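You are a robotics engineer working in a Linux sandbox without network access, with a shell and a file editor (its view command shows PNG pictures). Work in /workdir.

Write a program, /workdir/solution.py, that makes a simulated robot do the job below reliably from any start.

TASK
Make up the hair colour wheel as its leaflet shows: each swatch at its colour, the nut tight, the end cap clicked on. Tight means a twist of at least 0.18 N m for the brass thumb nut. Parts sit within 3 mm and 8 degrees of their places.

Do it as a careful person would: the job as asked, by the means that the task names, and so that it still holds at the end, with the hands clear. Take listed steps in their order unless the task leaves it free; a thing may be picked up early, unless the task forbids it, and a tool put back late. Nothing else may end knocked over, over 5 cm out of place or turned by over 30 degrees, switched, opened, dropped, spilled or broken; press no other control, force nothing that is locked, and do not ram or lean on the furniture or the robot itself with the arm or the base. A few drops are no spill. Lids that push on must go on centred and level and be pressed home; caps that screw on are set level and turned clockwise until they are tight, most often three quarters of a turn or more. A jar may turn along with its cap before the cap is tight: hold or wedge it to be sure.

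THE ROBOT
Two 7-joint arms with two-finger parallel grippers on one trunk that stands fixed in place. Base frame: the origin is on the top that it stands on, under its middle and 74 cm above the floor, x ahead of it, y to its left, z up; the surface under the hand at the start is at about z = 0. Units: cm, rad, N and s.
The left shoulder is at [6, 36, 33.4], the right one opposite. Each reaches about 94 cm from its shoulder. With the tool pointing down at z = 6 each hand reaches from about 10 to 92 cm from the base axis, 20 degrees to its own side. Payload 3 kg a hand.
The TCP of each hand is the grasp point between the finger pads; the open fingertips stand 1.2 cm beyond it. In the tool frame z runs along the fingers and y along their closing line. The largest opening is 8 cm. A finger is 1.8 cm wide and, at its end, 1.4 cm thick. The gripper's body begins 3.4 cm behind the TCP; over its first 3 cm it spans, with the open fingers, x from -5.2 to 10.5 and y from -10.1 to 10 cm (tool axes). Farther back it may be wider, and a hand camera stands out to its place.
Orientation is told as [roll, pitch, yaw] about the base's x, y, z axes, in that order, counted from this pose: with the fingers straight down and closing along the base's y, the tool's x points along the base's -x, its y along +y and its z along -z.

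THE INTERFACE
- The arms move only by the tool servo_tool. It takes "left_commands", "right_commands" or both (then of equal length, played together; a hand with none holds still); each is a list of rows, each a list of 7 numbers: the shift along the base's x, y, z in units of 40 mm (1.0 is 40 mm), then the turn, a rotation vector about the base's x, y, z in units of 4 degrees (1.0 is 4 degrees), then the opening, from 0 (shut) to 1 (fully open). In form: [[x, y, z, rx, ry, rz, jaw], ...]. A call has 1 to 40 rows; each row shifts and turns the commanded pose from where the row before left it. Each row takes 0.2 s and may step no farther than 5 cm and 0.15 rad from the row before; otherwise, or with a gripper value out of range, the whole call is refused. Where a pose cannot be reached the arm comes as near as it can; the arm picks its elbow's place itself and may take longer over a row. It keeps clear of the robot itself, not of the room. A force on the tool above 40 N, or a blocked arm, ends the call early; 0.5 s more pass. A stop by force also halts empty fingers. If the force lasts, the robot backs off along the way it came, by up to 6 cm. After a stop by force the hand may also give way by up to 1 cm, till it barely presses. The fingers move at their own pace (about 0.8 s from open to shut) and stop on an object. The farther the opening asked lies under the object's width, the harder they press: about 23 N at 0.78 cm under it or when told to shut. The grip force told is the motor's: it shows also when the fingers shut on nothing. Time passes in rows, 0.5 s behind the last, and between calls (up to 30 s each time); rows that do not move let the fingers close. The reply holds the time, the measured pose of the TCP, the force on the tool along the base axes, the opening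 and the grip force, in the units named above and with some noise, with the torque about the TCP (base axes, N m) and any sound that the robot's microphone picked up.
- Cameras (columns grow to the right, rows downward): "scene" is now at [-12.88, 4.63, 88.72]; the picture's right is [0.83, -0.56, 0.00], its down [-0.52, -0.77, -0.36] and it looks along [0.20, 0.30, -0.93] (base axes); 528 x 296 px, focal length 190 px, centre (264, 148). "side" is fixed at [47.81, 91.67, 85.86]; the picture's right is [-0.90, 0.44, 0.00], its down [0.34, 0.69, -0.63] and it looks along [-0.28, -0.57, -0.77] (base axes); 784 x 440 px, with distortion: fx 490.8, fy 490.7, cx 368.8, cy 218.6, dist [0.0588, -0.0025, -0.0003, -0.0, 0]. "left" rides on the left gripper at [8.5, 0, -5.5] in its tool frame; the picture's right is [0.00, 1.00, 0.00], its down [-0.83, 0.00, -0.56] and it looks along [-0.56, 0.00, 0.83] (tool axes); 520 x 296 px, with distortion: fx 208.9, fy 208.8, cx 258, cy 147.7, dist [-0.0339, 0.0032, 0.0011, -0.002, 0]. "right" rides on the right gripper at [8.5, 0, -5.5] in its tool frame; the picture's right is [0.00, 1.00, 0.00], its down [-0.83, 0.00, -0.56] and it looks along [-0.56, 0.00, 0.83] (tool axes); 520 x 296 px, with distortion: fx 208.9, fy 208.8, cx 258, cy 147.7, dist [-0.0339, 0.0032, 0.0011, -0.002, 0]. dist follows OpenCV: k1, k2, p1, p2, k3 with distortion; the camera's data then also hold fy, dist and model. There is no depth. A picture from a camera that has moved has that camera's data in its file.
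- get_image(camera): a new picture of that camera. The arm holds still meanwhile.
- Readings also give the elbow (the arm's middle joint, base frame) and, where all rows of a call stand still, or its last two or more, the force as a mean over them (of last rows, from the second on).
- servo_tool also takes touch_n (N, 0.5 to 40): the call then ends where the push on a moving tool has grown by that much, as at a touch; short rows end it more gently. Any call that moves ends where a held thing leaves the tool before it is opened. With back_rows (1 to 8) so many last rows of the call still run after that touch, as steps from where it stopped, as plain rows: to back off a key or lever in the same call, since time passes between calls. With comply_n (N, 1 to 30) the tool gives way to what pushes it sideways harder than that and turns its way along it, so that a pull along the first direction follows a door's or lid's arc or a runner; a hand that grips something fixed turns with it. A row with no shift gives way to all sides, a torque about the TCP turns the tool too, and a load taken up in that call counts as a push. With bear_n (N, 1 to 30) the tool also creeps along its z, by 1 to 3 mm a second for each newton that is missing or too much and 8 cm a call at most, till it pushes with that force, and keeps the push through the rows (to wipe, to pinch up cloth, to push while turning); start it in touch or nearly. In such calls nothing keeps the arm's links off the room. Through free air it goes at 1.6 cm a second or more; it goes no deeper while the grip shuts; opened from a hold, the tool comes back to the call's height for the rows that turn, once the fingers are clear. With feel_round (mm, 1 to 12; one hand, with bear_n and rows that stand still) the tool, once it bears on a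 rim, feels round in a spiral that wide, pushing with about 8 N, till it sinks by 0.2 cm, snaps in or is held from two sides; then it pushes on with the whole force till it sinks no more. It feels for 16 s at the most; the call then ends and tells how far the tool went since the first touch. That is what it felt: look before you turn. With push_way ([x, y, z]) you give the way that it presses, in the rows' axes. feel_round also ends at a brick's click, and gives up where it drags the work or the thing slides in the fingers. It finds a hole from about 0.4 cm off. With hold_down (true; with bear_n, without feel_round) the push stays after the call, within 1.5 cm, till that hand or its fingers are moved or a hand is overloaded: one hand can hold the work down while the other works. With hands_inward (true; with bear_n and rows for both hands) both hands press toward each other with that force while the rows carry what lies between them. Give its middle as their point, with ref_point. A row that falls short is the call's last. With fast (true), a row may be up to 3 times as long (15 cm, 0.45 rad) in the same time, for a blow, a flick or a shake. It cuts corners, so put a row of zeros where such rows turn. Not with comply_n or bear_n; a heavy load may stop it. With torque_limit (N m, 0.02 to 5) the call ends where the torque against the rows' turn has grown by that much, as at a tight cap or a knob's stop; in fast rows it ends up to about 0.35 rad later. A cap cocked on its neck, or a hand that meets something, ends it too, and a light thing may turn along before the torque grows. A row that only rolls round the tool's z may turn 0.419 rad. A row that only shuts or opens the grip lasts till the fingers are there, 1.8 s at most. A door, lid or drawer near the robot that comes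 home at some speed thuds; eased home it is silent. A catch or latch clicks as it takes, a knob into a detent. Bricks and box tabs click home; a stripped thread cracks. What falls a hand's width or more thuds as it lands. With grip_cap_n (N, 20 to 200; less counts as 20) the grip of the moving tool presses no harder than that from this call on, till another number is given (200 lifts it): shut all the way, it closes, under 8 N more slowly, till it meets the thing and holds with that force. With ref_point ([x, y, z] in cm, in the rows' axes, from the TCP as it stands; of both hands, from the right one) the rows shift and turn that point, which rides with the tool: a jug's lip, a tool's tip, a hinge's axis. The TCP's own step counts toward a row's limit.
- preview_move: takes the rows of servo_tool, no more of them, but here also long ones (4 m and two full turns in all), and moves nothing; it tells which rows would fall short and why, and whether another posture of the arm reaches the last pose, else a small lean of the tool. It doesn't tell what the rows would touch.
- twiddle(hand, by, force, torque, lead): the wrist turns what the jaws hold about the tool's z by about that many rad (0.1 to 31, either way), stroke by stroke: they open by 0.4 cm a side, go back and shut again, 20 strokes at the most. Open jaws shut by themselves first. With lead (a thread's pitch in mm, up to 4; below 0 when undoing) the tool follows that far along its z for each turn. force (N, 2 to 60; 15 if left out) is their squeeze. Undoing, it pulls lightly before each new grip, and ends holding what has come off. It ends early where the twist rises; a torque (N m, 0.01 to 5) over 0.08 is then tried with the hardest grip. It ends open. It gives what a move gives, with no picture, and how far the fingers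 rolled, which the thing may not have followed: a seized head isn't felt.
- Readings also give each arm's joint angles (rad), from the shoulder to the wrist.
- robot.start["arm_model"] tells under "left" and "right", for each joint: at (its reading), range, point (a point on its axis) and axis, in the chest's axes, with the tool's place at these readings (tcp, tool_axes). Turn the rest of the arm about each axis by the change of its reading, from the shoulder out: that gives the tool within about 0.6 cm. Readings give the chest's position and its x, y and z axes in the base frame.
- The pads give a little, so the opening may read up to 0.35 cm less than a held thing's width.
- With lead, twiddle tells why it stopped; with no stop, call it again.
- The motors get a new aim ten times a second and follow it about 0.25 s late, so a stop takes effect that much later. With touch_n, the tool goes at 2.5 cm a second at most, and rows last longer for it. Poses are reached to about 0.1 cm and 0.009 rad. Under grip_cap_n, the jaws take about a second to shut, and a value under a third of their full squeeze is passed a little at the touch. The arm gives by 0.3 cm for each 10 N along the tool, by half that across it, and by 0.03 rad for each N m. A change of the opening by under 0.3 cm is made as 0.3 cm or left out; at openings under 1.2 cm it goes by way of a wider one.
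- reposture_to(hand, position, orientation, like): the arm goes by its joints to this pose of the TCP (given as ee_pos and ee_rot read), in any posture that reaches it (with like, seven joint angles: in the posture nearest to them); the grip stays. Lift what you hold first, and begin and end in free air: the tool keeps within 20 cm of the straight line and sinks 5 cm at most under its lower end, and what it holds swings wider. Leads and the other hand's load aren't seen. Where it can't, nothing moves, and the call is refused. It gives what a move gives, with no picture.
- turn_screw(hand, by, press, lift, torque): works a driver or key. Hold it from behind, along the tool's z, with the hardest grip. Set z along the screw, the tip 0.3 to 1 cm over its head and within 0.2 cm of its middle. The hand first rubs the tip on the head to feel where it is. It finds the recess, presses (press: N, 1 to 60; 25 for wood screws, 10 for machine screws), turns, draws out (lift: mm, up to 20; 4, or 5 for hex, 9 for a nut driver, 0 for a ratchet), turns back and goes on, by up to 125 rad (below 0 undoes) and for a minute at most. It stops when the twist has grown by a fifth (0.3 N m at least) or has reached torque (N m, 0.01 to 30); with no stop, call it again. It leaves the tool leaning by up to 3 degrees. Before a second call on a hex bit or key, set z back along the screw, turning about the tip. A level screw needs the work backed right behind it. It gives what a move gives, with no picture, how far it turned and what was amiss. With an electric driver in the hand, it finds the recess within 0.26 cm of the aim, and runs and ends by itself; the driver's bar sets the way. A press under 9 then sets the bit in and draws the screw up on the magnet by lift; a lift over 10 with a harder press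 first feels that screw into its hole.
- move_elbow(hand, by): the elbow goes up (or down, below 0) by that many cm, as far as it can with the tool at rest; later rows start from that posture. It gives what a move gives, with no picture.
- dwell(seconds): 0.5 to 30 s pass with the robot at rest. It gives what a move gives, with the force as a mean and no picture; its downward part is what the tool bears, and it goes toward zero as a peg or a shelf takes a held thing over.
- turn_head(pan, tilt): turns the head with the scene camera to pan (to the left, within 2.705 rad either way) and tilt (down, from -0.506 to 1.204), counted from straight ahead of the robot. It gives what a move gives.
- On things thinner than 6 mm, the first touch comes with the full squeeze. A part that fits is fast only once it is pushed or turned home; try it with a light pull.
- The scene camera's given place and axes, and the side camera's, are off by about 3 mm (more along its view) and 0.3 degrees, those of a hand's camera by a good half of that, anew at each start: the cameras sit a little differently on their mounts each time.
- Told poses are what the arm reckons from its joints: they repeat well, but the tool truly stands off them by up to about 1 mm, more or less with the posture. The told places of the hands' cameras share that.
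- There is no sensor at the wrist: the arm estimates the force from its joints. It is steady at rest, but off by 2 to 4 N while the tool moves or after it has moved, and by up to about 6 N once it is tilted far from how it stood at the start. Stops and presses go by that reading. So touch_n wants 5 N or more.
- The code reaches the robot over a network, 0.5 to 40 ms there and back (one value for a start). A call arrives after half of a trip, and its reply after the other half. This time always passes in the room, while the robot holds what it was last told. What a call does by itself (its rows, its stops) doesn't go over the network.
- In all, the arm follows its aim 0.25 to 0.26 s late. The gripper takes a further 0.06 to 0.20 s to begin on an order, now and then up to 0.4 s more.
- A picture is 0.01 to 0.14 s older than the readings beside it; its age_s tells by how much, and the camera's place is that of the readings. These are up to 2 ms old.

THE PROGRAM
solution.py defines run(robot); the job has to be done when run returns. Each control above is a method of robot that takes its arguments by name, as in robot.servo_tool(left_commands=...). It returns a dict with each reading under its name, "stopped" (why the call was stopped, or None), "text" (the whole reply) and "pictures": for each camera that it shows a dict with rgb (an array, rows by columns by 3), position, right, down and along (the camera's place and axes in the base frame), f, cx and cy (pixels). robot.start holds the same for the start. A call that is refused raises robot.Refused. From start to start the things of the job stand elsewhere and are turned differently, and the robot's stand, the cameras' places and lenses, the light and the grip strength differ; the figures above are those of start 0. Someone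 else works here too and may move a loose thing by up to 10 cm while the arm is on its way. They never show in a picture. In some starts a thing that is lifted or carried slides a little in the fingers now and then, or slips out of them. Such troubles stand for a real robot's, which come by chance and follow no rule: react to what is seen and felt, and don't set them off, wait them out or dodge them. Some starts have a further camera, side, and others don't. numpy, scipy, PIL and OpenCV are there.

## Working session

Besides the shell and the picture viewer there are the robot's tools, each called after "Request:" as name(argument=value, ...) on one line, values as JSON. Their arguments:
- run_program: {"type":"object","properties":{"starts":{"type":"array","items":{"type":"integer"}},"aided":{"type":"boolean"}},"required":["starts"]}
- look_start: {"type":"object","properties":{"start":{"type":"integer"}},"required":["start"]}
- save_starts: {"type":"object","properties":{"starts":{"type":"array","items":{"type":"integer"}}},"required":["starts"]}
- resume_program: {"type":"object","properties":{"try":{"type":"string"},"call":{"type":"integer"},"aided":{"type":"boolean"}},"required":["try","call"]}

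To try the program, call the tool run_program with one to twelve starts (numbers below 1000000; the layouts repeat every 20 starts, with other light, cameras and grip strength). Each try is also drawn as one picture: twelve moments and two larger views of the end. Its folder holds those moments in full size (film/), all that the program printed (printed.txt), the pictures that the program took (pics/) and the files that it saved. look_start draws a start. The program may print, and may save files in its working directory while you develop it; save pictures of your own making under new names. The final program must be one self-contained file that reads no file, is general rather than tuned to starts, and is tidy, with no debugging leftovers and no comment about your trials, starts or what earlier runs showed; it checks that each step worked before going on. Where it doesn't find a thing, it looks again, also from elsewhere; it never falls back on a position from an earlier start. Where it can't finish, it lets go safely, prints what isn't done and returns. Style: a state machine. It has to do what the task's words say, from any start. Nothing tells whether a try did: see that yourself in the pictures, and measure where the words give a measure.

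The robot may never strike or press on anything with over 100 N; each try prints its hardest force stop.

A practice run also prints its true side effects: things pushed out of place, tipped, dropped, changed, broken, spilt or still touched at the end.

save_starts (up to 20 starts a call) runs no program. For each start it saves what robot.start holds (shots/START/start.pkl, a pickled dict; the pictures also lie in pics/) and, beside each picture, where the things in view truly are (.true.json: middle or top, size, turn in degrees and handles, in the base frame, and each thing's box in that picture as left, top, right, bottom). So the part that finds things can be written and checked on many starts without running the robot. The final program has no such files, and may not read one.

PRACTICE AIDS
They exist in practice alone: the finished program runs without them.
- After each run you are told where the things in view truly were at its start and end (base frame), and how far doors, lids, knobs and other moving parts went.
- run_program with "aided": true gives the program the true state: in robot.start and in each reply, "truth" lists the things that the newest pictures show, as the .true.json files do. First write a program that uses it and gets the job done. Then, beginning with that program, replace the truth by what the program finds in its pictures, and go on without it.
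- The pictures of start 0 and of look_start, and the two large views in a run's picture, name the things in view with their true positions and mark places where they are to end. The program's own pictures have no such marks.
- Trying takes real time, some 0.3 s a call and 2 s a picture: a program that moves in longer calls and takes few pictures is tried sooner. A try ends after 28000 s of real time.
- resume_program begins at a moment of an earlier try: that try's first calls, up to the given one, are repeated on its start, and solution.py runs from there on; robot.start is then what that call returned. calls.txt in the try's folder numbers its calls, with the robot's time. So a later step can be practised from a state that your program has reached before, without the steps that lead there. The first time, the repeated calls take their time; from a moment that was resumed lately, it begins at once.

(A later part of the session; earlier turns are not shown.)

```bash
cd /workdir; cat src/30_plan.py src/40_picture.py
```

```text
# --------------------------------------------------------------------------------------
# Choosing grasps
# --------------------------------------------------------------------------------------

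FINGER_REACH, FINGER_WIDTH, FINGER_THICKNESS, PALM = 1.2, 1.8, 1.4, 3.4
WHEEL_SHIFT = 3.3
ALL_YAWS = np.radians(np.arange(0, 360, 20))
# Headings and leans of the tool at which the hand clears the post as it sets a swatch in.
POCKET_HOLDS = np.radians([(180, 0), (180, -10), (180, -18), (0, 0), (0, 10), (0, 20), (0, 30),
                           (0, -10), (0, -18)])


def from_pedestal(place):
    """How far a place is from the nearer pedestal's axis, and in which direction."""
    x, y = place[0] - SHOULDER[0], place[1] - np.copysign(SHOULDER[1], place[1])
    return np.hypot(x, y), np.arctan2(y, x)


def post_path(wheel_place, axes):
    return [(wheel_place + height * UP, axes) for height in (POST_TOP + 1.6, POST_TOP - 1.0)]


class Grasp(NamedTuple):
    hand: str
    turn: float         # the tool's heading, counted from the held part's
    lean: float = 0.0
    skew: float = 0.0   # by how much the closing fingers turn a swatch
    deep: bool = False  # too low on the part to fit it; good for moving it on the table
    drags: bool = False  # the shut fingers only press on its top

    def tool(self, part, pose):
        """The tool's place and axes when the held part stands at a pose."""
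        foot = part.height if self.drags else 0.25 if self.deep and part != DISC else part.grip_foot
        height = foot + FINGER_REACH * np.cos(self.lean) + FINGER_WIDTH / 2 * abs(np.sin(self.lean))
        ahead = 0.4 if part.is_swatch and not self.deep else 0.0
        shy = (0.7 if self.drags else 0.9) * np.sin(self.lean) * heading(self.turn)
        return pose.carry([ahead, 0, height] + shy), tool_axes(pose.yaw + self.turn, self.lean)

    def table_path(self, part, pose, skewed=True):
        """Hover and hold for taking a part off the table or, not skewed, for setting it down."""
        place, axes = self.tool(part, Pose(pose.place, pose.yaw + self.skew * skewed))
        rise = 1.5 * UP - (3.5 if self.drags else 2.5) * axes[:, 2] if self.deep else -6.0 * axes[:, 2]
        return [(place + (6.0 * UP if pose.on_wheel else rise), axes), (place, axes)]

    def wheel_path(self, part, pose):
        """Hover and hold for fitting a part."""
        place, axes = self.tool(part, pose)
        drop = max(POST_TOP + 0.3 - PALM - place[2], 0) if part == SLEEVE else 0.0
        return [(place + max(POST_TOP + 0.8 - part.seat, 2.5) * UP, axes), (place + drop * UP, axes)]

    def opening(self, part, pose):
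        if self.drags:
            return 0.0
        span = FINGER_WIDTH / np.cos(self.lean)
        play = 0.65 if pose.on_wheel else 1.2
        return min(part.width / np.cos(self.skew) + span * abs(np.tan(self.skew)) + play, 8.0)


class Plan(NamedTuple):
    grasp: Grasp
    spin: float = 0.0       # the heading at which a round part goes on the post
    stage: Pose = None      # if given, the part is only moved to this spot, to be taken anew


class Planner:
    """Finds a grasp that fits a part, or else one that brings it to a better spot."""

    def __init__(self, room, scene):
        self.room, self.scene = room, scene

    def cost(self, hand, path):
        """How cramped and strained the arm is along a path; infinite if it cannot follow it."""
        q, slack = self.room.stances(hand, path, PARKED)
        return strain(q, slack).min() if len(q) else np.inf

    def hand_room(self, part, pose, grasp):
        """The least gap between the open hand and the other things on the table."""
        place, axes = grasp.table_path(part, pose)[-1]
        inner = grasp.opening(part, pose) / 2
        fingers = [(x, side * y, z) for x in (-FINGER_WIDTH / 2, FINGER_WIDTH / 2) for side in (-1, 1)
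                   for y in (inner, inner + FINGER_THICKNESS) for z in (-1.0, 0.0, FINGER_REACH)]
        points = place + np.vstack([fingers, HULL]) @ axes.T
        if (cdist(points[:len(fingers)], FIXED[:, :3]) - FIXED[:, 3]).min() < 0.3:
            return -np.inf
        clutter = self.scene.clutter(part)
        beside = cdist(points[:, :2], clutter[:, :2]) - clutter[:, 3]
        return np.maximum(beside, points[:, 2:] - clutter[:, 2]).min()

    def pick_cost(self, part, pose, grasp):
        crowding = max((0.0 if pose.on_wheel else 0.5) - self.hand_room(part, pose, grasp), 0)
        if crowding > 1.0:
            return np.inf
        return (self.cost(grasp.hand, grasp.table_path(part, pose)) + 8 * crowding
                + 2 * abs(grasp.lean) + 3 * grasp.skew ** 2)

    def fittings(self, part, wheel):
        """The ways of holding a part in which it can be fitted: (cost, grasps, spin)."""
        home = part.home(wheel)
        found = []
        for hand in HANDS:
            if part.is_swatch:
                for turn, lean in POCKET_HOLDS:
                    grasp = Grasp(hand, turn, lean)
                    found.append((self.cost(hand, grasp.wheel_path(part, home)), [grasp], 0.0))
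            else:
                cost, yaw = min((self.cost(hand, Grasp(hand, yaw).wheel_path(part, home)), yaw)
                                for yaw in ALL_YAWS)
                found.append((cost, [Grasp(hand, turn) for turn in ALL_YAWS], yaw))
        return sorted((entry for entry in found if np.isfinite(entry[0])), key=lambda entry: entry[0])

    def worst_fitting(self, parts, wheel):
        """The cost of the most cramped one of some parts' fittings."""
        return max(min((cost for cost, _, _ in self.fittings(part, wheel)), default=np.inf) for part in parts)

    def roomier_spot(self, origin):
        """A spot for the wheel, near its first one, at which the arms have more room; or None."""
        wheel = self.scene.wheel
        _, outward = from_pedestal(origin)
        parts = np.vstack([part.footprint(pose) for part, pose in self.scene.loose.items()])
        best = (self.worst_fitting(self.scene.loose, wheel) - 0.5, None)
        for way in np.radians([0, -25, 25, -50, 50]):
            spot = origin + WHEEL_SHIFT * heading(outward + way)
            room = min((np.linalg.norm(parts[:, :2] - spot[:2], axis=1) - parts[:, 3]).min(),
                       self.room.leaflet_gap(spot) / np.cos(LEAFLET_LEAN))
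            if room > WHEEL_RADIUS + 0.5:
                cost = self.worst_fitting(self.scene.loose, Pose(spot, wheel.yaw))
                best = min(best, (cost, spot), key=lambda option: option[0])
        return best[1]

    def post_grip(self):
        """The hand and the tool's axes with which to take the wheel by its post."""
        place = self.scene.wheel.place
        options = [(self.cost(hand, post_path(place, tool_axes(yaw))), hand, yaw)
                   for hand in HANDS for yaw in ALL_YAWS]
        _, hand, yaw = min(options)
        return hand, tool_axes(yaw)

    def direct(self, part, pose, fittings, busy_hand):
        options = [(cost + self.pick_cost(part, pose, grasp) + 0.7 * (grasp.hand != busy_hand),
                    Plan(grasp, yaw - grasp.turn))
                   for cost, grasps, yaw in fittings for grasp in grasps]
        return min(options, key=lambda option: option[0], default=(np.inf, None))

    def fetching_grasps(self, part, pose):
        leans = np.radians([0, 15, 25, 35, 45, 51, -15, -23, -30])
        if part.is_swatch:
            skews = np.radians([0] if pose.on_wheel else [0, -20, 20, -38, 38])
            grasps = [Grasp(hand, turn, lean, skew, not pose.on_wheel) for hand in HANDS
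                      for turn in (0, np.pi) for lean in leans for skew in skews]
        else:
            grasps = [Grasp(hand, turn, lean, 0.0, True)
                      for hand in HANDS for turn in ALL_YAWS for lean in leans]
        options = [(self.pick_cost(part, pose, grasp), grasp) for grasp in grasps]
        return sorted(option for option in options if np.isfinite(option[0]))

    def free_spots(self, part, near):
        """Spots on the table with room for a part at any heading and for the fingers round it."""
        wheel = self.scene.wheel.place
        spots = np.array([(x, y, 0.0) for x in np.arange(20, wheel[0] + 21, 3.0)
                          for y in wheel[1] + np.arange(-48, 49, 3.0)])
        clutter = self.scene.clutter(part)
        room = (cdist(spots[:, :2], clutter[:, :2]) - clutter[:, 3]).min(1)
        room = np.minimum(room, self.room.leaflet_gap(spots) - 2)
        pedestals = from_pedestal(spots.T)[0]
        cost = np.linalg.norm(spots - near, axis=1) + 3 * np.maximum(30 - pedestals, 0)
        usable = room > (6.0 if part.is_swatch or part == DISC else 4.5)
        return spots[usable][np.argsort(cost[usable])]

    def staging(self, part, grasp, fittings, near):
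        """A spot at which a held part can be set down and then be taken for fitting."""
        best = (np.inf, None)
        for tried, spot in enumerate(self.free_spots(part, near)[:90:3]):
            round_cost = None if part.is_swatch else self.direct(part, Pose(spot), fittings, grasp.hand)[0]
            for yaw in ALL_YAWS[::2]:
                pose = Pose(spot, yaw)
                cost = self.cost(grasp.hand, grasp.table_path(part, pose, skewed=False))
                if cost < best[0]:
                    cost += min(round_cost or self.direct(part, pose, fittings[:3], grasp.hand)[0], 50)
                    best = min(best, (cost, pose), key=lambda option: option[0])
            if best[0] < (fittings[0][0] if fittings else 50) + 3 + 0.5 * tried:
                break
        return best[1]

    def dragging(self, part, pose):
        """A short drag that brings a part out from under the pedestal next to it: (cost, plan)."""
        _, outward = from_pedestal(pose.place)
        grasps = [Grasp(hand, outward + np.radians(turn) - pose.yaw, lean, 0.0, True, True) for hand in HANDS
                  for turn in range(-40, 41, 10) for lean in np.radians([40, 46, 52, 57])]
        stages = [Pose(pose.place + length * heading(outward + np.radians(way)), pose.yaw + np.radians(turn))
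                  for length in (2.5, 4.0, 5.5) for way in range(-60, 61, 20) for turn in (-25, 0, 25)]
        clutter = self.scene.clutter(part)
        options = [(np.inf, None)]
        for cost, grasp in sorted((self.pick_cost(part, pose, grasp), grasp) for grasp in grasps)[:4]:
            for stage in stages if np.isfinite(cost) else ():
                halfway = Pose((pose.place + stage.place) / 2, (pose.yaw + stage.yaw) / 2)
                body = np.vstack([part.footprint(halfway), part.footprint(stage)])
                room = min((cdist(body[:, :2], clutter[:, :2]) - clutter[:, 3] - body[:, 3:]).min() - 0.5,
                           self.hand_room(part, halfway, grasp), self.hand_room(part, stage, grasp))
                radius, direction = from_pedestal(stage.place)
                gain = radius - 13 + 2 * abs(np.cos(stage.yaw - direction))
                if room > -1:
                    reach = self.cost(grasp.hand, [grasp.tool(part, pose), grasp.tool(part, stage)])
                    options.append((cost + reach + 8 * max(0.3 - room, 0) - gain, Plan(grasp, stage=stage)))
        return min(options, key=lambda option: option[0])

    def plan(self, part, busy_hand):
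        pose = self.scene.loose[part]
        fittings = self.fittings(part, self.scene.wheel)
        if not fittings:
            raise Setback("neither arm reaches its place on the wheel")
        may_drag = part.is_swatch and from_pedestal(pose.place)[0] < 15
        askew = part.is_swatch and pose.on_wheel    # it has to lie flat on the table before it is fitted
        cost, plan = (np.inf, None) if askew else self.direct(part, pose, fittings, busy_hand)
        if cost < fittings[0][0] + 5:
            return plan
        for fetch_cost, grasp in self.fetching_grasps(part, pose)[:3]:
            if cost < fittings[0][0] + fetch_cost + 2.5 or fetch_cost > 7 and may_drag:
                break
            stage = self.staging(part, grasp, fittings, (pose.place + self.scene.wheel.place) / 2)
            if stage is not None:
                return Plan(grasp, stage=stage)
        if not np.isfinite(cost):
            cost, plan = self.dragging(part, pose)
        if not np.isfinite(cost):
            raise Setback("neither arm reaches it")
        return plan


# --------------------------------------------------------------------------------------
# Pictures from a hand's camera, and fitting known edges to them
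# --------------------------------------------------------------------------------------

def box(xs, ys, zs):
    return np.array([(x, y, z) for x in xs for y in ys for z in zs], float)


def chain(points):
    """The edges (n, 2, 3) that join a row of points."""
    points = np.asarray(points, float)
    return np.stack([points[:-1], points[1:]], 1)


def arc(radius, height, start=0.0, end=2 * np.pi, count=17):
    angles = np.linspace(start, end, count)
    return np.column_stack([radius * np.cos(angles), radius * np.sin(angles), np.full(count, height)])


def placed(points, poses):
    """Points of a model (..., 3), put at each of some poses (x, y, yaw, z)."""
    moved = np.einsum("nij,...j->n...i", rot_z(poses[:, 2]), points)
    return moved + poses[:, [0, 1, 3]].reshape(-1, *[1] * (moved.ndim - 2), 3)


def climb(score, start, steps, spans):
    """Maximises score(candidates, span) by trying ever finer grids round the best candidate."""
    best = np.array(start, float)
    grid = np.stack(np.meshgrid(*[np.arange(-2, 3) * step if step else [0] for step in steps]), -1)
    for level, span in enumerate(spans):
        candidates = best + grid.reshape(-1, len(best)) * 0.5 ** level
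        best = candidates[np.argmax(score(candidates, span))]
    return best


def smooth(tones, mask, usual):
    """The mean of the masked pixels round each pixel; far from them, the usual tones."""
    weights = mask.astype(np.float32)[..., None]
    sums = cv2.resize(np.dstack([tones * weights, weights]), None, fx=1 / 8, fy=1 / 8, interpolation=cv2.INTER_AREA)
    sums = cv2.resize(cv2.GaussianBlur(sums, (0, 0), 3.5), mask.shape[::-1])
    return ((sums[..., :3] + 1e-3 * usual) / (sums[..., 3:] + 1e-3)).astype(np.float32)


def both_fingers(points, gap):
    """Points given from one finger's pad, in the tool's frame for both fingers."""
    points = points + [0, gap / 2, 0]
    return [points, points * MIRROR]


FINGER_SOLIDS = (box((-1.1, 1.1), (-0.15, 1.7), (-0.8, 1.35)),
                 np.vstack([box((-1.2, 1.2), (0.7, 1.9), (-0.5,)), box((-1.4, 1.4), (1.2, 4.2), (-3.4,))]))


FINGER_EDGES = np.vstack([
    chain([(0.9, 0.1, 0.98), (0.9, 0.88, 0.98), (0.9, 0.88, -0.52), (-0.9, 0.88, -0.52), (-0.9, 0.1, -0.52)]),
    chain([(0.9, 0.88, 0.98), (0.9, 1.45, 0.98), (0.9, 1.45, -0.52)]),
    [[(0.9, 0.0, -0.52), (0.9, 0.88, -0.52)], [(0.9, 1.54, -0.52), (0.9, 2.54, -2.0)],
     [(-0.92, 0.76, -0.52), (-0.92, 1.53, -2.0)]]])
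# Colours are told as tones: the logarithms of brightness, red over green and green over blue.
TONE_AXES = np.array([[1 / 3, 1 / 3, 1 / 3], [1, -1, 0], [0, 1, -1]], np.float32)
WOOD = np.array([0.17, 0.21])
TABLE_SPOTS = box(np.arange(-5, 55), np.arange(-90, 100), (0,))
EDGE_WEIGHTS = np.array([1.0, 2.0, 2.0])
CELL = 0.2      # cm, of a picture that is laid flat


class Picture:
    def __init__(self, data, place, axes, gap):
        self.data, self.place, self.axes, self.gap = data, place, axes, gap
        self.origin = place + axes @ CAMERA_MOUNT
        self.frame = np.array([data["right"], data["down"], data["along"]], float)
        self.tones = np.log(cv2.GaussianBlur(data["rgb"].astype(np.float32), (0, 0), 0.6) + 15) @ TONE_AXES.T
        self.clear = np.zeros(self.tones.shape[:2], np.float32)     # 1 where the hand hides nothing
        self.clear[2:-2, 2:-2] = 1
        self.hues = self.tones - self.table_tones()

    def project(self, points):
        local = (points - self.origin) @ self.frame.T
        x, y = np.moveaxis(local[..., :2] / np.maximum(local[..., 2:], 1e-3), -1, 0)
        k1, k2, p1, p2, k3 = self.data.get("dist", np.zeros(5))
        square = np.minimum(x * x + y * y, 4)
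        bulge = 1 + square * (k1 + square * (k2 + square * k3))
        x, y = (x * bulge + 2 * p1 * x * y + p2 * (square + 2 * x * x),
                y * bulge + 2 * p2 * x * y + p1 * (square + 2 * y * y))
        pixels = np.stack([x * self.data["f"] + self.data["cx"],
                           y * self.data.get("fy", self.data["f"]) + self.data["cy"]], -1)
        return np.where(square[..., None] < 4, pixels, -1000).astype(np.float32)

    def table_tones(self):
        """What the bare table would look like at each pixel."""
        spots = self.sample(self.tones, self.project(TABLE_SPOTS))
        spots = spots[(abs(spots[:, 1:] - WOOD) < 0.12).all(1)]
        usual = np.median(spots, 0) if len(spots) else np.append(self.tones[..., 0].mean(), WOOD)
        bare = (abs(self.tones[..., 1:] - usual[1:]) < 0.06).all(2)
        return smooth(self.tones, bare, usual)

    def cover(self, corners):
        """The pixels that a convex solid covers."""
        pixels = self.project(corners)
        pixels = pixels[pixels[:, 0] > -1000].round().astype(np.int32)
        mask = np.zeros(self.clear.shape, np.uint8)
        return (cv2.fillConvexPoly(mask, cv2.convexHull(pixels), 1) if len(pixels) > 2 else mask) > 0

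    def hide(self, corners):
        self.clear[self.cover(corners)] = 0

    def mount_error(self):
        """How far the camera sits from its nominal place, in the tool's axes, judged by the fingers."""
        edges = self.place + np.vstack(both_fingers(FINGER_EDGES, self.gap)) @ self.axes.T
        error = climb(lambda shifts, span: self.contrast(edges - (shifts @ self.frame)[:, None, None], span),
                      np.zeros(3), (0.12, 0.12, 0.3), (3, 2, 1.2, 1, 1))
        return error @ self.frame @ self.axes

    def hide_fingers(self):
        for solid in FINGER_SOLIDS:
            for corners in both_fingers(solid, self.gap):
                self.hide(self.place + corners @ self.axes.T)

    @staticmethod
    def sample(image, pixels):
        values = cv2.remap(image, pixels.reshape(len(pixels), -1, 2).astype(np.float32), None, cv2.INTER_LINEAR)
        return values.reshape(pixels.shape[:-1] + image.shape[2:])

    def flat(self, image, middle, reach, cell=CELL):
        """An image laid on the level plane through a place, as far as reach along x (rows) and y."""
        xs, ys = (cell * np.arange(-count, count + 1) for count in (np.ones(2) * reach / cell).round())
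        grid = middle + np.stack(np.broadcast_arrays(xs[:, None], ys, 0), -1)
        return self.sample(image, self.project(grid)), grid

    def contrast(self, edges, span):
        """How well each set of edges (sets, n, 2, 3) lies on steps of colour, taken span pixels to either side."""
        share = np.linspace(0.15, 0.85, 5)[:, None]
        pixels = self.project(edges[:, :, :1] * (1 - share) + edges[:, :, 1:] * share)
        run = pixels[:, :, -1:] - pixels[:, :, :1]
        length = np.linalg.norm(run, axis=3, keepdims=True) + 1e-6
        across = span * run[..., ::-1] * [1, -1] / length
        step = self.sample(self.tones, pixels + across) - self.sample(self.tones, pixels - across)
        seen = (self.sample(self.clear, pixels + across) * self.sample(self.clear, pixels - across)).min((0, 2))
        size = np.linalg.norm(step.mean(2) * EDGE_WEIGHTS, axis=2)
        weight = seen * np.sqrt(length.mean((0, 2, 3)))
        return size / (size + 0.3) @ weight / (weight.sum() + 1e-6)
```

```bash
cd /workdir; cat src/45_parts.py
```

```text
# --------------------------------------------------------------------------------------
# Finding things in pictures
# --------------------------------------------------------------------------------------

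# The tones of things, less those of the table beside them.
TINTS = {"black": (-0.72, -0.17, -0.22), "brown": (-0.32, 0.15, 0.02), "red": (-0.24, 0.8, -0.17),
         "orange": (0.0, 0.45, 0.5), "gold": (0.2, 0.02, 0.61), "white": (0.9, -0.17, -0.18),
         "grey": (0.1, -0.18, -0.24), "blue": (-0.14, -0.45, -0.82), "green": (-0.2, -0.85, 0.13),
         "purple": (-0.08, 0.33, -0.97), "sleeve": (0.3, -0.17, -0.2), "disc": (-0.45, -0.19, -0.23),
         "nut": (-0.1, 0.04, 0.6), "cap": (0.5, 0.27, -0.39), "plate": (0.62, -0.17, -0.16)}
GLARE = np.array([0.85, -0.17, -0.2])


def unlikeness(hues, name):
    """How far some hues are from a thing's tint, allowing for glare: over 3 they are of another colour."""
    spread = np.array([0.5 if name in ("sleeve", "nut") else 0.25, 0.08, 0.08])
    off, wash = (hues - TINTS[name]) / spread, (GLARE - TINTS[name]) / spread
    glare = np.clip(off @ wash / (wash @ wash + 4), -0.3, 0.6)
    return np.linalg.norm(off - glare[..., None] * wash, axis=-1) + 2 * abs(glare)


def likeness(hues, name):
    return np.clip((3 - unlikeness(hues, name)) / 1.5, -1, 1)


def band(pocket):
    """The outline of the coloured band that marks a pocket on the wheel's rim."""
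    inner, outer = (arc(radius, PLATE_TOP, pocket * POCKET_STEP - 0.275, pocket * POCKET_STEP + 0.275, 4)
                    for radius in (11.62, 12.58))
    return chain([*inner, *outer[::-1], inner[0]])


BAND_EDGES = np.vstack([band(pocket) for pocket in range(len(COLOURS))])
WHEEL_SPOTS = {colour: arc(12.1, 0, pocket * POCKET_STEP - 0.23, pocket * POCKET_STEP + 0.23, 5)
               for pocket, colour in enumerate(COLOURS)}
WHEEL_SPOTS["plate"] = np.vstack([arc(radius, 0, -POCKET_STEP / 2, -9.5 * POCKET_STEP, 10) for radius in (9, 12.1)])


def find_wheel(picture, near, reach):
    """Looks for the ring of coloured bands within reach of a place: (how well it fits, pose)."""
    cell, border = 0.4, 31
    middle = np.append(near[:2], PLATE_TOP)
    hues, grid = picture.flat(picture.hues, middle, np.add(reach, border * cell), cell)
    seen = picture.flat(picture.clear, middle, np.add(reach, border * cell), cell)[0] == 1
    votes = {name: np.zeros(seen.shape, np.float32) for name in WHEEL_SPOTS}
    for name, vote in votes.items():
        vote[seen] = likeness(hues[seen], name)
    rows, columns = np.subtract(seen.shape, 2 * border)
    best = (-np.inf, None)
    for yaw in np.radians(np.arange(0, 360, 4)):
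        tally = np.zeros((rows, columns), np.float32)
        for name, spots in WHEEL_SPOTS.items():
            for i, j, _ in (spots @ rot_z(yaw).T / cell).round().astype(int) + border:
                tally += votes[name][i:i + rows, j:j + columns]
        if tally.max() > best[0]:
            i, j = np.unravel_index(tally.argmax(), tally.shape)
            best = (tally.max(), (*grid[i + border, j + border, :2], yaw, 0))
    x, y, yaw, _ = climb(lambda poses, span: picture.contrast(placed(BAND_EDGES, poses), span),
                         best[1], (0.2, 0.2, 0.02, 0.16), (3, 2, 1.5, 1, 1))
    return best[0] / sum(map(len, WHEEL_SPOTS.values())), Pose(np.array([x, y, 0.0]), yaw)


def leaflet_spots(inset):
    """Spots along the leaflet's front and side edges, so far inside them."""
    half = LEAFLET_WIDTH / 2 - inset
    upward = np.array([np.sin(LEAFLET_LEAN), 0, np.cos(LEAFLET_LEAN)])
    front = [max(inset, 0) * upward + (min(inset, 0), y, 0) for y in np.linspace(-18, 18, 13)]
    sides = [length * way + (0, y, 0) for way in (upward, heading(0)) for y in (-half, half) for length in (2, 4, 6, 8)]
    return np.array(front + sides)


def find_leaflet(pictures, wheel):
    """Fits the edges of the leaflet that stands behind the wheel: (how well it fits, pose)."""
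    papers = [picture.clear * (unlikeness(picture.hues, "white") < 2) for picture in pictures]

    def score(poses, span):
        total = 0
        for picture, paper in zip(pictures, papers):
            inside, outside = (picture.project(placed(leaflet_spots(inset), poses)) for inset in (span, -span))
            step = picture.sample(paper, inside) - picture.sample(paper, outside)
            total = total + step * picture.sample(picture.clear, inside) * picture.sample(picture.clear, outside)
        return np.clip(total, -1, 1).mean(1)

    poses = np.array([(*(wheel.place[:2] + (x, y)), yaw, 0) for x in np.arange(12, 32, 1.5)
                      for y in np.arange(-24, 25, 1.5) for yaw in np.radians(np.arange(-15, 16, 5))])
    best = climb(score, poses[np.argmax(score(poses, 1.2))], (0.6, 0.6, 0.03, 0), (0.8, 0.5, 0.3))
    return score(best[None], 0.8)[0], Pose(np.append(best[:2], 0), best[2])


def drum(*rings):
    return np.vstack([arc(radius, height)[:-1] for radius, height in rings])


def tuft(*sections):
    """A stretch of hair through some oval sections (x, half width, height of the middle, half thickness)."""
    return np.array([(x, wide * np.cos(angle), z + thick * np.sin(angle))
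                     for x, wide, z, thick in sections for angle in np.radians(np.arange(0, 360, 45))])


class Shape(NamedTuple):
    solids: tuple       # the corners of convex pieces
    creases: np.ndarray  # edges on top
    spots: np.ndarray   # where its colour shows
    size: float         # how far it reaches from its middle
    middle: float = 0.0  # along its heading


def round_shape(solids, circles, spots):
    return Shape(tuple(drum(*rings) for rings in solids), np.vstack([chain(arc(*circle)) for circle in circles]),
                 arc(*spots)[:-1], solids[0][0][0])


SWATCH_SHAPE = Shape(
    (box((-1.2, 1.2), (-0.72, 0.72), (0, 1.6)),
     tuft((1.2, 0.58, 0.93, 0.33), (4.6, 1.3, 0.42, 0.44), (5.65, 0.92, 0.12, 0.1))),
    chain([(1.2, 0.72, 1.6), (-1.2, 0.72, 1.6), (-1.2, -0.72, 1.6), (1.2, -0.72, 1.6), (1.2, 0.72, 1.6)]),
    np.vstack([box((-0.85, 0.85), (-0.3, 0, 0.3), (1.6,)), box((1.9,), (-0.2, 0.2), (1.05,)),
               box((2.8,), (-0.4, 0, 0.4), (0.85,)), box((3.7, 4.6), (-0.5, 0, 0.5), (0.55,))]),
    3.5, 2.2)
SHAPES = {SLEEVE: round_shape([[(1.1, 0), (1.1, 1.6)]], [(1.1, 1.6), (0.44, 1.6)], (0.77, 1.6)),
          DISC: round_shape([[(5, 0), (5, 0.4)], [(1.7, 0.4), (1.7, 1.6)]], [(1.7, 1.6), (0.44, 1.6)], (3.8, 0.4)),
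          NUT: round_shape([[(1.4, 0), (1.4, 1.4)]], [(1.35, 1.4), (0.42, 1.4)], (0.9, 1.4)),
          CAP: round_shape([[(0.85, 0), (0.85, 1.35), (0.5, 1.7)]], [(0.5, 1.7)], (0.4, 1.6))}
SHAPES |= {part: SWATCH_SHAPE for part in SWATCHES}
# A swatch bears its number on its head, and the other parts but the cap have a hole.
MARK_SPOTS = box(np.linspace(-0.75, 0.75, 9), np.linspace(-0.4, 0.4, 5), (0,))
DARK_MARKS = ("white", "gold", "sleeve", "disc", "nut")


class Sighting(NamedTuple):
    doubt: float
    part: Part
    pose: Pose
    picture: Picture

    def overlaps(self, rival):
        mine, theirs = self.part.footprint(self.pose), rival.part.footprint(rival.pose)
        return (cdist(mine[:, :2], theirs[:, :2]) < 0.7 * np.maximum(mine[:, 3:], theirs[:, 3]) + 0.4).any()


def distance_to(mask):
    return cv2.distanceTransform((~mask).astype(np.uint8), cv2.DIST_L2, 5) * CELL


class Chart:
    """A picture laid flat round a place: 1 where something stands out, -1 where nothing does, 0 if unknown."""

    def __init__(self, picture, marks, middle, reach):
        self.picture, self.reach = picture, reach
        marks = cv2.morphologyEx(np.clip(marks, -1, 1).astype(np.float32), cv2.MORPH_CLOSE, np.ones((3, 3)))
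        self.marks, self.grid = picture.flat(marks * picture.clear, middle + 0.7 * UP, np.add(reach, 10))
        too_big = distance_to(distance_to(self.marks < 0) > 6.5) < 6.7
        self.marks[too_big] = 0

    @classmethod
    def of_table(cls, picture, middle, reach):
        difference = np.linalg.norm(picture.hues / (0.35, 0.05, 0.06), axis=2)
        threshold = np.maximum(1.4, 0.4 * cv2.dilate(difference, np.ones((5, 5))))
        return cls(picture, 3 * (difference / threshold - 1), middle * [1, 1, 0], reach)

    @classmethod
    def of_wheel(cls, picture, wheel, part):
        """Shows only what has the colour of one part."""
        marks = np.minimum(unlikeness(picture.hues, "plate"), 3) - unlikeness(picture.hues, part.name)
        return cls(picture, 2 * marks, wheel.place + PLATE_TOP * UP, WHEEL_RADIUS)

    def blobs(self):
        """The cells and half widths of what stands out."""
        solid = cv2.GaussianBlur(np.where(self.marks == 0, -0.2, self.marks), (0, 0), 0.4 / CELL) > -0.1
        depth = cv2.GaussianBlur(distance_to(~solid), (0, 0), 1)
        peaks = (depth == cv2.dilate(depth, np.ones((15, 15)))) & (depth > 0.35)
        border = round(10 / CELL)
        return [(i, j, depth[i, j]) for i, j in np.argwhere(peaks[border:-border, border:-border]) + border]

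    def matches(self, shape, i, j):
        """Where a shape best covers a blob, and no more, either way round: (fit, pose)."""
        count = round((shape.size + 2.8) / CELL)
        wide = count + round((1 + shape.middle) / CELL)
        patch = self.marks[i - wide:i + wide + 1, j - wide:j + wide + 1]
        level, origin = self.grid[i, j], self.picture.origin
        found = []
        for yaw in np.radians(np.arange(0, 360, 10) if shape.middle else [0]):
            pose = Pose(level - 0.7 * UP - shape.middle * heading(yaw), yaw)
            stencil = np.zeros((2 * count + 1,) * 2, np.uint8)
            for corners in shape.solids:
                rays = pose.carry(corners) - origin
                cells = (origin + rays * (level - origin)[2] / rays[:, 2:] - level) / CELL + count
                cv2.fillConvexPoly(stencil, cv2.convexHull(cells[:, 1::-1].round().astype(np.int32)), 1)
            fringe = abs(distance_to(stencil > 0) - 0.45) < 0.35
            kernel = stencil / stencil.sum() - fringe / fringe.sum()
            fits = cv2.matchTemplate(patch, kernel.astype(np.float32), cv2.TM_CCORR) / 2
            shift = (np.unravel_index(fits.argmax(), fits.shape) - np.array(fits.shape) // 2) * CELL
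            found.append((fits.max(), Pose(pose.place + np.append(shift, 0), yaw)))
        found.sort(key=lambda entry: -entry[0])
        return found[:1] + [entry for entry in found if np.cos(entry[1].yaw - found[0][1].yaw) < 0][:1]

    def sightings(self, wanted):
        """Every way of taking something that stands out for one of some parts."""
        found = []
        for i, j, depth in self.blobs():
            for kind in [[DISC]] if depth > 2.4 else [SWATCHES, [SLEEVE], [NUT], [CAP]]:
                parts = [part for part in kind if part in wanted]
                for fit, pose in self.matches(SHAPES[kind[0]], i, j) if parts else ():
                    found += [Sighting(1 - fit + odd, part, pose, self.picture)
                              for part, odd in zip(parts, oddness(self.picture, parts, pose))]
        return [sighting for sighting in found if sighting.doubt < 1]


def oddness(picture, parts, pose):
    """How unlike each of some parts of one shape a thing is, by its colour and the mark on its top."""
    pixels = picture.project(pose.carry(SHAPES[parts[0]].spots))
    hues = picture.sample(picture.hues, pixels)[picture.sample(picture.clear, pixels) == 1]
    if len(hues) < 0.6 * len(pixels):
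        return np.full(len(parts), np.inf)
    unglared = np.median(hues[np.argsort(hues[:, 0])[:len(hues) // 2]], 0)
    middle = picture.sample(picture.hues, picture.project(pose.carry(MARK_SPOTS + parts[0].height * UP)))[:, 0]
    light, dark = middle.max() - np.median(middle), np.median(middle) - middle.min()
    marks = [1.0 if part == CAP else dark if part.name in DARK_MARKS else light for part in parts]
    return np.array([unlikeness(unglared, part.name) / 8 + max(0.2 - mark, 0) for part, mark in zip(parts, marks)])


def outline(picture, shape, pose):
    """The edges by which a shape shows at a pose, in its own frame."""
    pixels = [picture.project(pose.carry(corners)) for corners in shape.solids]
    edges = [shape.creases]
    for corners, own in zip(shape.solids, pixels):
        order = cv2.convexHull(own, returnPoints=False)[:, 0]
        rim = chain(corners[np.append(order, order[0])])
        middles = picture.project(pose.carry(rim.mean(1))).tolist()
        edges.append(rim[[all(cv2.pointPolygonTest(cv2.convexHull(hull), middle, False) < 0
                              for hull in pixels if hull is not own) for middle in middles]])
    return np.vstack(edges)


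def refine(picture, shape, pose):
    """Fits a shape's edges to a picture, from a pose that is nearly right."""
    edges = outline(picture, shape, pose)
    x, y, yaw, z = climb(lambda poses, span: picture.contrast(placed(edges, poses), span),
                         (*pose.place[:2], pose.yaw, pose.place[2]), (0.2, 0.2, 0.05 * bool(shape.middle), 0),
                         (2.5, 1.5, 1, 1, 1))
    return Pose(np.array([x, y, z]), yaw)


def number_offset(picture, part, pose):
    """How far the number on a swatch's head is from where it would be at a pose."""
    spots = box(np.arange(-1, 1.01, 0.05), np.arange(-0.5, 0.51, 0.05), (part.height,))
    ink = picture.sample(picture.tones, picture.project(pose.carry(spots)))[:, 0]
    ink = -ink if part.name in DARK_MARKS else ink
    ink -= np.percentile(ink, 30)
    weights = np.clip(ink / (ink.max() + 1e-6) - 0.4, 1e-6, 0.2)
    return weights @ spots[:, :2] / weights.sum()


def sits_at(picture, part, home):
    """Whether a picture from above shows a part in its place."""
    shape = SHAPES[part]
    seen = refine(picture, shape, home)
    sharpness = picture.contrast(seen.carry(outline(picture, shape, seen))[None], 1.2)[0]
    number = number_offset(picture, part, home) if part.is_swatch else np.zeros(2)
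    print("     SITS", part.name, (seen.place - home.place).round(2), round(np.degrees(wrap(seen.yaw - home.yaw)), 1), round(sharpness, 2), number.round(2), oddness(picture, [part], home).round(2))
    return (np.linalg.norm(seen.place - home.place) < 0.45 and abs(wrap(seen.yaw - home.yaw)) < 0.14
            and sharpness > 0.15 and (abs(number) < (0.28, 0.36)).all() and oddness(picture, [part], home)[0] < 0.6)
```

```bash
cd /workdir; cat src/50_eyes.py src/60_job.py
```

```text
# --------------------------------------------------------------------------------------
# Keeping the scene up to date
# --------------------------------------------------------------------------------------

TABLE_X = (-9.0, 66.0)
LIKELY, POSSIBLE = 0.6, 0.85    # the most doubt at a new place, and where the part is expected


class Eyes:
    def __init__(self, arms, room, scene):
        self.arms, self.room, self.scene = arms, room, scene
        self.mount_errors = {hand: [] for hand in HANDS}
        self.fresh = []         # pictures not yet taken stock of
        self.blanks = []        # (part, pose) where a closer look did not show it
        for hand in HANDS:
            self.develop(hand, arms.reading["pictures"][hand])

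    def develop(self, hand, data, empty=True):
        picture = Picture(data, self.arms.place(hand), self.arms.axes(hand), self.arms.gap(hand))
        if empty and len(self.mount_errors[hand]) < 9:
            self.mount_errors[hand].append(picture.mount_error())
        picture.origin = picture.origin + picture.axes @ np.median(self.mount_errors[hand], 0)
        picture.hide_fingers()
        return picture

    def look(self, hand, empty=True):
        return self.develop(hand, self.arms.robot.get_image(camera=hand)["pictures"][hand], empty)

    def glance(self, hand):
        self.fresh.append(self.look(hand))

    def note_wheel(self, found, least_fit):
        fit, pose = found
        if fit > least_fit:
            self.scene.wheel, self.room.post = pose, pose.place
        return fit > least_fit

    def find_layout(self):
        """Finds the wheel and its leaflet in the fresh pictures; tells whether they are there."""
        wheels = [find_wheel(picture, np.array([28, picture.origin[1]]), (26, 30)) for picture in self.fresh]
        if not self.note_wheel(max(wheels, key=lambda found: found[0], default=(0, None)), 0.45):
            return False
        fit, leaflet = find_leaflet(self.fresh, self.scene.wheel)
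        self.room.leaflet = leaflet if fit > 0.4 else None
        return fit > 0.4

    def locate_wheel(self, hand, held=None):
        """Measures the wheel anew, past a part that is held at a pose; tells whether it was seen."""
        picture = self.look(hand, empty=held is None)
        for corners in SHAPES[held[0]].solids if held else ():
            picture.hide(held[1].carry(1.2 * corners - 0.2 * UP))
        return (self.note_wheel(find_wheel(picture, self.scene.wheel.place, 2), 0.25)
                or self.note_wheel(find_wheel(picture, self.scene.wheel.place, 14), 0.2))

    def sightings(self, picture, middle, reach, sought):
        """Loose parts on the table round a place, and one sought part on the wheel too."""
        wheel = self.scene.wheel
        wanted = [part for part in PARTS if part not in self.scene.fitted]
        found = Chart.of_table(picture, middle, reach).sightings(wanted)
        if sought and np.linalg.norm((middle - wheel.place)[:2]) < reach + WHEEL_RADIUS:
            found += Chart.of_wheel(picture, wheel, sought).sightings([sought])
        return [sighting for sighting in found if self.is_possible(sighting.pose)]

    def is_possible(self, pose):
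        away = np.linalg.norm((pose.place - self.scene.wheel.place)[:2])
        return (pose.on_wheel == (away < WHEEL_RADIUS) and abs(pose.place - self.scene.wheel.place)[1] < WORK_SPAN
                and TABLE_X[0] < pose.place[0] < TABLE_X[1] and from_pedestal(pose.place)[0] > 7)

    def sort_out(self, sightings):
        """Gives each part its best sighting, the surest first, and each thing to one part only."""
        def doubt(sighting):
            return sighting.doubt + 0.1 * sum(part == sighting.part and pose.is_near(sighting.pose)
                                              for part, pose in self.blanks)

        chosen = {}
        for sighting in sorted(sightings, key=doubt):
            known = self.scene.loose.get(sighting.part)
            limit = POSSIBLE if known and known.is_near(sighting.pose) else LIKELY
            if (sighting.part not in chosen and doubt(sighting) < limit
                    and not any(sighting.overlaps(rival) for rival in chosen.values())):
                chosen[sighting.part] = sighting
        for part, sighting in chosen.items():
            self.scene.loose[part] = refine(sighting.picture, SHAPES[part], sighting.pose)
        return chosen

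    def take_stock(self, sought=None):
        """Notes the loose parts that the fresh pictures show."""
        self.sort_out([sighting for picture in self.fresh
                       for sighting in self.sightings(picture, picture.origin, picture.origin[2], sought)])
        self.fresh = []

    def locate(self, hand, part):
        """Measures a loose part from close by; None if it is not there."""
        picture, known = self.look(hand), self.scene.loose[part]
        sightings = self.sightings(picture, known.place, 11, part if known.on_wheel else None)
        if known.on_wheel:
            sightings.append(Sighting(0.5 + oddness(picture, [part], known)[0], part, known, picture))
        if part not in self.sort_out(sightings):
            self.blanks.append((part, self.scene.loose.pop(part)))
        return self.scene.loose.get(part)

    def astray(self, hand, parts):
        """Those of some parts that a look from above does not show in their places."""
        picture = self.look(hand)
        self.note_wheel(find_wheel(picture, self.scene.wheel.place, 4), 0.4)
        astray = [part for part in parts if not sits_at(picture, part, part.home(self.scene.wheel))]
        for part in astray:
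            pose = refine(picture, SHAPES[part], part.home(self.scene.wheel))
            if part.is_swatch and oddness(picture, [part], pose)[0] < 0.35:
                self.scene.loose[part] = pose
        return astray


# --------------------------------------------------------------------------------------
# The job, as a state machine: each state is a method that returns the next state
# --------------------------------------------------------------------------------------

# Places of a hand's camera from which the table is looked over; the later ones only if need be.
VIEWS = [(27, 70, 40), (34, 37, 41), (28, 3, 40), (34, -31, 41), (27, -60, 40)]
MORE_VIEWS = [(x, y, 32) for x in (14, 38) for y in (14, -14, 58, -58, 80)] + [(36, 36, 32), (36, -36, 32)]
VIEW_LEAN = np.radians(28)
SAFE_HEIGHT = 36.0
TOUCH = 7.0                         # N
THREAD_PITCH, THREAD_LENGTH, NUT_TORQUE = 1.25, 7.5, 0.3    # mm, mm, N m
POCKET_FLOOR, POCKET_WALL = 0.26, 0.75     # the most that a head stands too high on these
CRAMPED = 3.0                       # the planner's cost above which the wheel is given more room
SETBACKS_PER_PART = 8


class Job:
    def __init__(self, robot):
        self.room, self.scene = Room(), Scene()
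        self.arms = Arms(robot, self.room)
        self.eyes = Eyes(self.arms, self.room, self.scene)
        self.planner = Planner(self.room, self.scene)
        self.hand = "left"
        self.part = self.plan = None
        self.offset = None          # of the held part from where the grasp was meant, in tool axes
        self.last_place = None      # where the hand last went for a part
        self.origin = None          # of the wheel, as long as it has not been slid
        self.setbacks = 0

    def run(self):
        state = self.start
        while state is not None:
            try:
                state = state()
            except Setback as setback:
                print(f"{self.part.name if self.part else 'start'}: {setback}")
                self.setbacks += 1
                hopeless = isinstance(setback, Impasse) or self.setbacks > SETBACKS_PER_PART
                state = None if hopeless else self.recover
        self.finish()

    # ---- helpers ----

    def take_turn(self, hand):
        self.arms.park(other(hand))
        self.hand = hand

    def look_from(self, camera_place, hands=HANDS):
        """Brings a hand's camera to look down from a place; tells whether one could get there."""
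        options = []
        for hand in hands:
            for yaw in np.radians([90, -90, 180, 0]):
                axes = tool_axes(yaw, VIEW_LEAN)
                path = [(camera_place - axes @ CAMERA_MOUNT, axes)] * 2
                cost = self.planner.cost(hand, path) + 1.0 * (hand != self.hand) + 2 * abs(np.cos(yaw))
                options.append((cost, hand, path))
        cost, hand, path = min(options, key=lambda option: option[0])
        if np.isfinite(cost):
            self.take_turn(hand)
            self.arms.go(hand, path)
            if self.offset is None and self.arms.jaw[hand] < 8:
                self.arms.set_jaw(hand, 8.0)
        return np.isfinite(cost)

    def look_over_wheel(self, hands=HANDS):
        if not any(self.look_from(self.scene.wheel.place + height * UP, hands) for height in (25, 30, 36)):
            raise Setback("no camera gets over the wheel")

    def check_hold(self):
        if not -0.5 < self.arms.gap(self.hand) - self.part.width < 0.25:
            raise Setback(f"it is not in the fingers, which stand {self.arms.gap(self.hand)} cm apart")

    def check_reach(self, place, axes):
        if not self.arms.can_slide(self.hand, place, axes):
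            self.room.dead_ends.append((self.hand, place, axes))
            raise Setback("the arm cannot get there in this posture")

    def aim(self, path):
        """A path of the tool, corrected for how the part sits in the fingers."""
        return [(place + axes @ self.offset, axes) for place, axes in path]

    def seat_path(self):
        home = self.part.home(self.scene.wheel)
        pose = home if self.part.is_swatch else Pose(home.place, self.plan.spin)
        return self.aim(self.plan.grasp.wheel_path(self.part, pose))

    def lower(self, place, axes, stride=0.2):
        """Lowers the tool to a place or till it touches; tells how far it stayed above."""
        self.arms.slide(self.hand, place, axes, stride, touch_n=TOUCH)
        return self.arms.place(self.hand)[2] - place[2]

    def sink(self, height, axes, stride=0.2):
        """Like lower, straight down from where the tool is."""
        return self.lower(np.append(self.arms.place(self.hand)[:2], height), axes, stride)

    def back_off(self):
        """Raises the tool off the table, and above the post if it is over the wheel."""
        place, axes = self.arms.place(self.hand), self.arms.axes(self.hand)
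        if self.scene.wheel and np.linalg.norm((place - self.scene.wheel.place)[:2]) < WHEEL_RADIUS:
            self.arms.move(self.hand, place + max(POST_TOP + 2.8 - place[2], 0) * UP)
        elif place[2] < 4.5:
            self.arms.move(self.hand, place + 1.5 * UP - 2.5 * axes[:, 2])

    def let_go(self, retreat, play=0.9):
        self.arms.set_jaw(self.hand, self.arms.gap(self.hand) + play)
        self.offset = None
        self.arms.move(self.hand, *retreat)

    # ---- states ----

    def start(self):
        for hand in HANDS:
            rise = SAFE_HEIGHT - self.arms.place(hand)[2]
            if rise > 0:
                self.arms.slide(hand, self.arms.place(hand) + rise * UP)
        return self.survey

    def survey(self):
        for views in (VIEWS, MORE_VIEWS):
            for view in views:
                if self.look_from(view):
                    self.eyes.glance(self.hand)
            if self.eyes.find_layout():
                self.eyes.take_stock()
                self.origin = self.scene.wheel.place
                return self.choose
        raise Impasse("the wheel and its leaflet are nowhere to be seen")

    def choose(self):
        self.part = next((part for part in PARTS if part not in self.scene.fitted), None)
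        if self.part is None:
            return None
        if self.part not in self.scene.loose:
            return self.search
        due = [self.part] if self.scene.fitted else PARTS
        if self.origin is not None and self.planner.worst_fitting(due, self.scene.wheel) > CRAMPED:
            return self.make_room
        self.plan = self.planner.plan(self.part, self.hand)
        return self.approach

    def make_room(self):
        """Slides the wheel by its post a little way off the pedestal that cramps the hands."""
        spot = self.planner.roomier_spot(self.origin)
        if spot is not None:
            hand, axes = self.planner.post_grip()
            self.take_turn(hand)
            self.arms.set_jaw(hand, 3.0)
            self.arms.go(hand, post_path(self.scene.wheel.place, axes))
            self.eyes.locate_wheel(hand)
            if self.lower(*post_path(self.scene.wheel.place, axes)[1], 0.4) > 0.35:
                raise Setback("the fingers met something beside the post")
            self.arms.set_jaw(hand, 0.0)
            hover, hold = post_path(spot, axes)
            self.arms.slide(hand, *hold, stride=0.3)
            self.let_go(hover, 2.0)
            self.eyes.locate_wheel(hand)
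        self.origin = None
        return self.choose

    def search(self):
        """Looks where the hand is, where the part was and on the wheel, then everywhere else."""
        places = (self.arms.place(self.hand), self.last_place, self.scene.wheel.place)
        likely = [(np.clip(place[0], 16, 38), place[1], 32) for place in places if place is not None]
        for view in likely + MORE_VIEWS + VIEWS:
            if abs(view[1] - self.scene.wheel.place[1]) < WORK_SPAN and self.look_from(view):
                self.eyes.glance(self.hand)
                self.eyes.take_stock(self.part)
                if self.part in self.scene.loose:
                    return self.choose
        self.look_over_wheel()
        if not self.eyes.astray(self.hand, [self.part]) and self.part not in (NUT, CAP):
            return self.tick_off
        self.setbacks += 2
        raise Setback("it is nowhere to be seen")

    def approach(self):
        grasp, planned = self.plan.grasp, self.scene.loose[self.part]
        self.last_place = planned.place
        self.take_turn(grasp.hand)
        self.arms.set_jaw(self.hand, grasp.opening(self.part, planned))
        self.arms.go(self.hand, grasp.table_path(self.part, planned))
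        seen = self.eyes.locate(self.hand, self.part)
        if seen is None:
            raise Setback("it is not where it was")
        if not seen.is_near(planned):
            raise Setback("it has moved")
        return self.drag if grasp.drags else self.grasp

    def drag(self):
        grasp, stage = self.plan.grasp, self.plan.stage
        place, axes = grasp.tool(self.part, self.scene.loose[self.part])
        self.check_reach(place, axes)
        self.lower(place + 0.5 * UP, axes, 0.4)
        self.lower(place - 0.3 * UP, axes, 0.1)
        hover, end = grasp.table_path(self.part, stage)
        self.arms.slide(self.hand, *end, stride=0.25, bear_n=6, push_way=(-UP).tolist())
        self.arms.move(self.hand, *hover)
        self.scene.loose[self.part] = stage
        self.eyes.locate(self.hand, self.part)
        self.setbacks += 1
        return self.choose

    def grasp(self):
        hover, (place, axes) = self.plan.grasp.table_path(self.part, self.scene.loose[self.part])
        self.check_reach(place, axes)
        way = (hover[0] - place) / (hover[0][2] - place[2])
        if self.lower(place + 1.6 * way, axes, 0.5) > 0.35 or self.lower(place, axes, 0.25) > 0.35:
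            raise Setback("the fingers met something on their way down")
        self.arms.set_jaw(self.hand, 0.0)
        self.check_hold()
        self.offset = self.arms.axes(self.hand).T @ (self.arms.place(self.hand) - place) * [1, 0, 1]
        del self.scene.loose[self.part]
        self.arms.move(self.hand, *hover)
        self.check_hold()
        return self.carry if self.plan.stage is None else self.set_down

    def set_down(self):
        hover, (place, axes) = self.aim(self.plan.grasp.table_path(self.part, self.plan.stage, skewed=False))
        self.arms.go(self.hand, [hover, (place, axes)])
        self.check_hold()
        self.check_reach(place, axes)
        self.lower(place, axes, 0.4)
        self.let_go(hover)
        self.scene.loose[self.part] = self.plan.stage
        return self.choose

    def carry(self):
        planned = self.scene.wheel
        self.arms.go(self.hand, self.seat_path())
        self.check_hold()
        home, (hover, (place, _)) = self.part.home(planned), self.seat_path()
        held = self.part, Pose(home.place + hover[0] - place, home.yaw)
        if not self.eyes.locate_wheel(self.hand, held):
            self.look_over_wheel([self.hand])
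            if not self.eyes.locate_wheel(self.hand, held):
                raise Setback("the wheel is not where it was")
            return self.carry
        if not self.scene.wheel.is_near(planned):
            return self.carry
        self.check_reach(*self.seat_path()[-1])
        self.arms.sounds = ""
        return self.insert if self.part.is_swatch else self.put_on_post

    def insert(self):
        """Lands the head on the pocket's low outer wall, then slides it inward till it drops in."""
        hover, (place, axes) = self.seat_path()
        outward, aside = rot_z(self.part.home(self.scene.wheel).yaw).T[:2]
        for shift in (0.0, 0.25, -0.25):
            start = place + 0.3 * outward + shift * aside
            self.lower(start + 1.0 * UP, axes, 0.5)
            height = landing = self.lower(start - 0.15 * UP, axes, 0.1) - 0.15
            if landing > POCKET_FLOOR:
                self.arms.slide(self.hand, start - 0.48 * outward + landing * UP, axes, 0.07, touch_n=10)
                height = self.sink(place[2] - 0.15, axes, 0.1) - 0.15
            self.check_hold()
            print("!! insert" if shift else "     insert", self.part.name, shift, round(landing, 2), round(height, 2))
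            if height < POCKET_FLOOR:
                self.let_go(hover, 0.65)
                return self.check
            if height > POCKET_WALL:
                raise Setback("it has slid in the fingers")
            self.arms.slide(self.hand, self.arms.place(self.hand) + 0.5 * UP)
        raise Setback("it does not go into its pocket")

    def put_on_post(self):
        """Lowers it over the post and feels round wherever it catches."""
        hover, (place, axes) = self.seat_path()
        self.lower(hover[0] - 0.4 * UP, axes)
        for _ in range(3):
            height = self.sink(place[2], axes)
            self.check_hold()
            if height < (1.3 if self.part == NUT else 0.8):
                break
            print("!! catch", self.part.name, round(height, 2))
            self.arms.feel(self.hand, bear_n=8, feel_round=3)
        else:
            raise Setback("it does not go down the post")
        if self.part == NUT:
            return self.tighten
        if self.part == CAP:
            return self.press
        self.let_go(hover)
        return self.check

    def tighten(self):
        """Turns the nut down two turns at a time, following it, till the twist is reached."""
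        hover, (place, _) = self.seat_path()
        self.offset, rolled, tight = None, 0.0, False
        while not tight and rolled < 2.5 * THREAD_LENGTH / THREAD_PITCH * 2 * np.pi:
            text = self.arms.call("twiddle", hand=self.hand, by=4 * np.pi, force=15, torque=NUT_TORQUE,
                                  lead=THREAD_PITCH)["text"]
            self.arms.jaw[self.hand] = self.arms.gap(self.hand)
            rolled += max(float(re.search(r"fingers rolled: (\S+)|$", text)[1] or 0), 2.0)
            tight = "rose to the torque asked for" in text
            if not tight:
                left = max(THREAD_LENGTH - THREAD_PITCH * rolled / (2 * np.pi), 0) / 10
                self.sink(place[2] + left, None)
        self.arms.move(self.hand, np.append(self.arms.place(self.hand)[:2], hover[0][2]))
        print("!! nut", round(rolled, 1))
        if not tight:
            raise Impasse("it does not come tight")
        return self.tick_off

    def press(self):
        for force in (15, 23, 30):
            self.arms.feel(self.hand, bear_n=force)
            if "snap" in self.arms.sounds:
                break
        self.let_go(self.seat_path()[0])
        if "snap" not in self.arms.sounds:
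            raise Impasse("it does not click on")
        return self.tick_off

    def check(self):
        """Looks at the part from above; with the last swatch at all of them, before the disc hides them."""
        self.look_over_wheel()
        last = self.part.is_swatch and len(self.scene.fitted) == len(SWATCHES)
        astray = self.eyes.astray(self.hand, SWATCHES if last else [self.part])
        self.scene.fitted = [part for part in self.scene.fitted if part not in astray]
        if self.part in astray:
            raise Setback("it does not sit in its place")
        return self.tick_off

    def tick_off(self):
        self.scene.fitted.append(self.part)
        self.scene.loose.pop(self.part, None)
        self.setbacks, self.last_place = 0, None
        return self.choose

    def recover(self):
        """Backs off; a part that is still in the fingers goes down on the table, to be taken anew."""
        if self.part is None:
            return self.survey
        holding = self.offset is not None and self.arms.gap(self.hand) > 0.5
        if not holding and self.arms.jaw[self.hand] < 1:
            self.arms.set_jaw(self.hand, self.part.width + 1)
            self.scene.loose.pop(self.part, None)
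        self.back_off()
        if not holding:
            self.offset = None
            return self.choose
        fittings = self.planner.fittings(self.part, self.scene.wheel)
        stage = self.planner.staging(self.part, self.plan.grasp, fittings, self.scene.wheel.place)
        if stage is None:
            raise Impasse("there is no free spot for it")
        self.plan = self.plan._replace(stage=stage)
        return self.set_down

    def finish(self):
        for hand in HANDS:
            try:
                self.arms.park(hand)
            except Setback as setback:
                print(setback)
        missing = [part.name for part in PARTS if part not in self.scene.fitted]
        print(f"Not done: {', '.join(missing)}" if missing else "Done: the wheel is made up.")


def run(robot):
    Job(robot).run()
```

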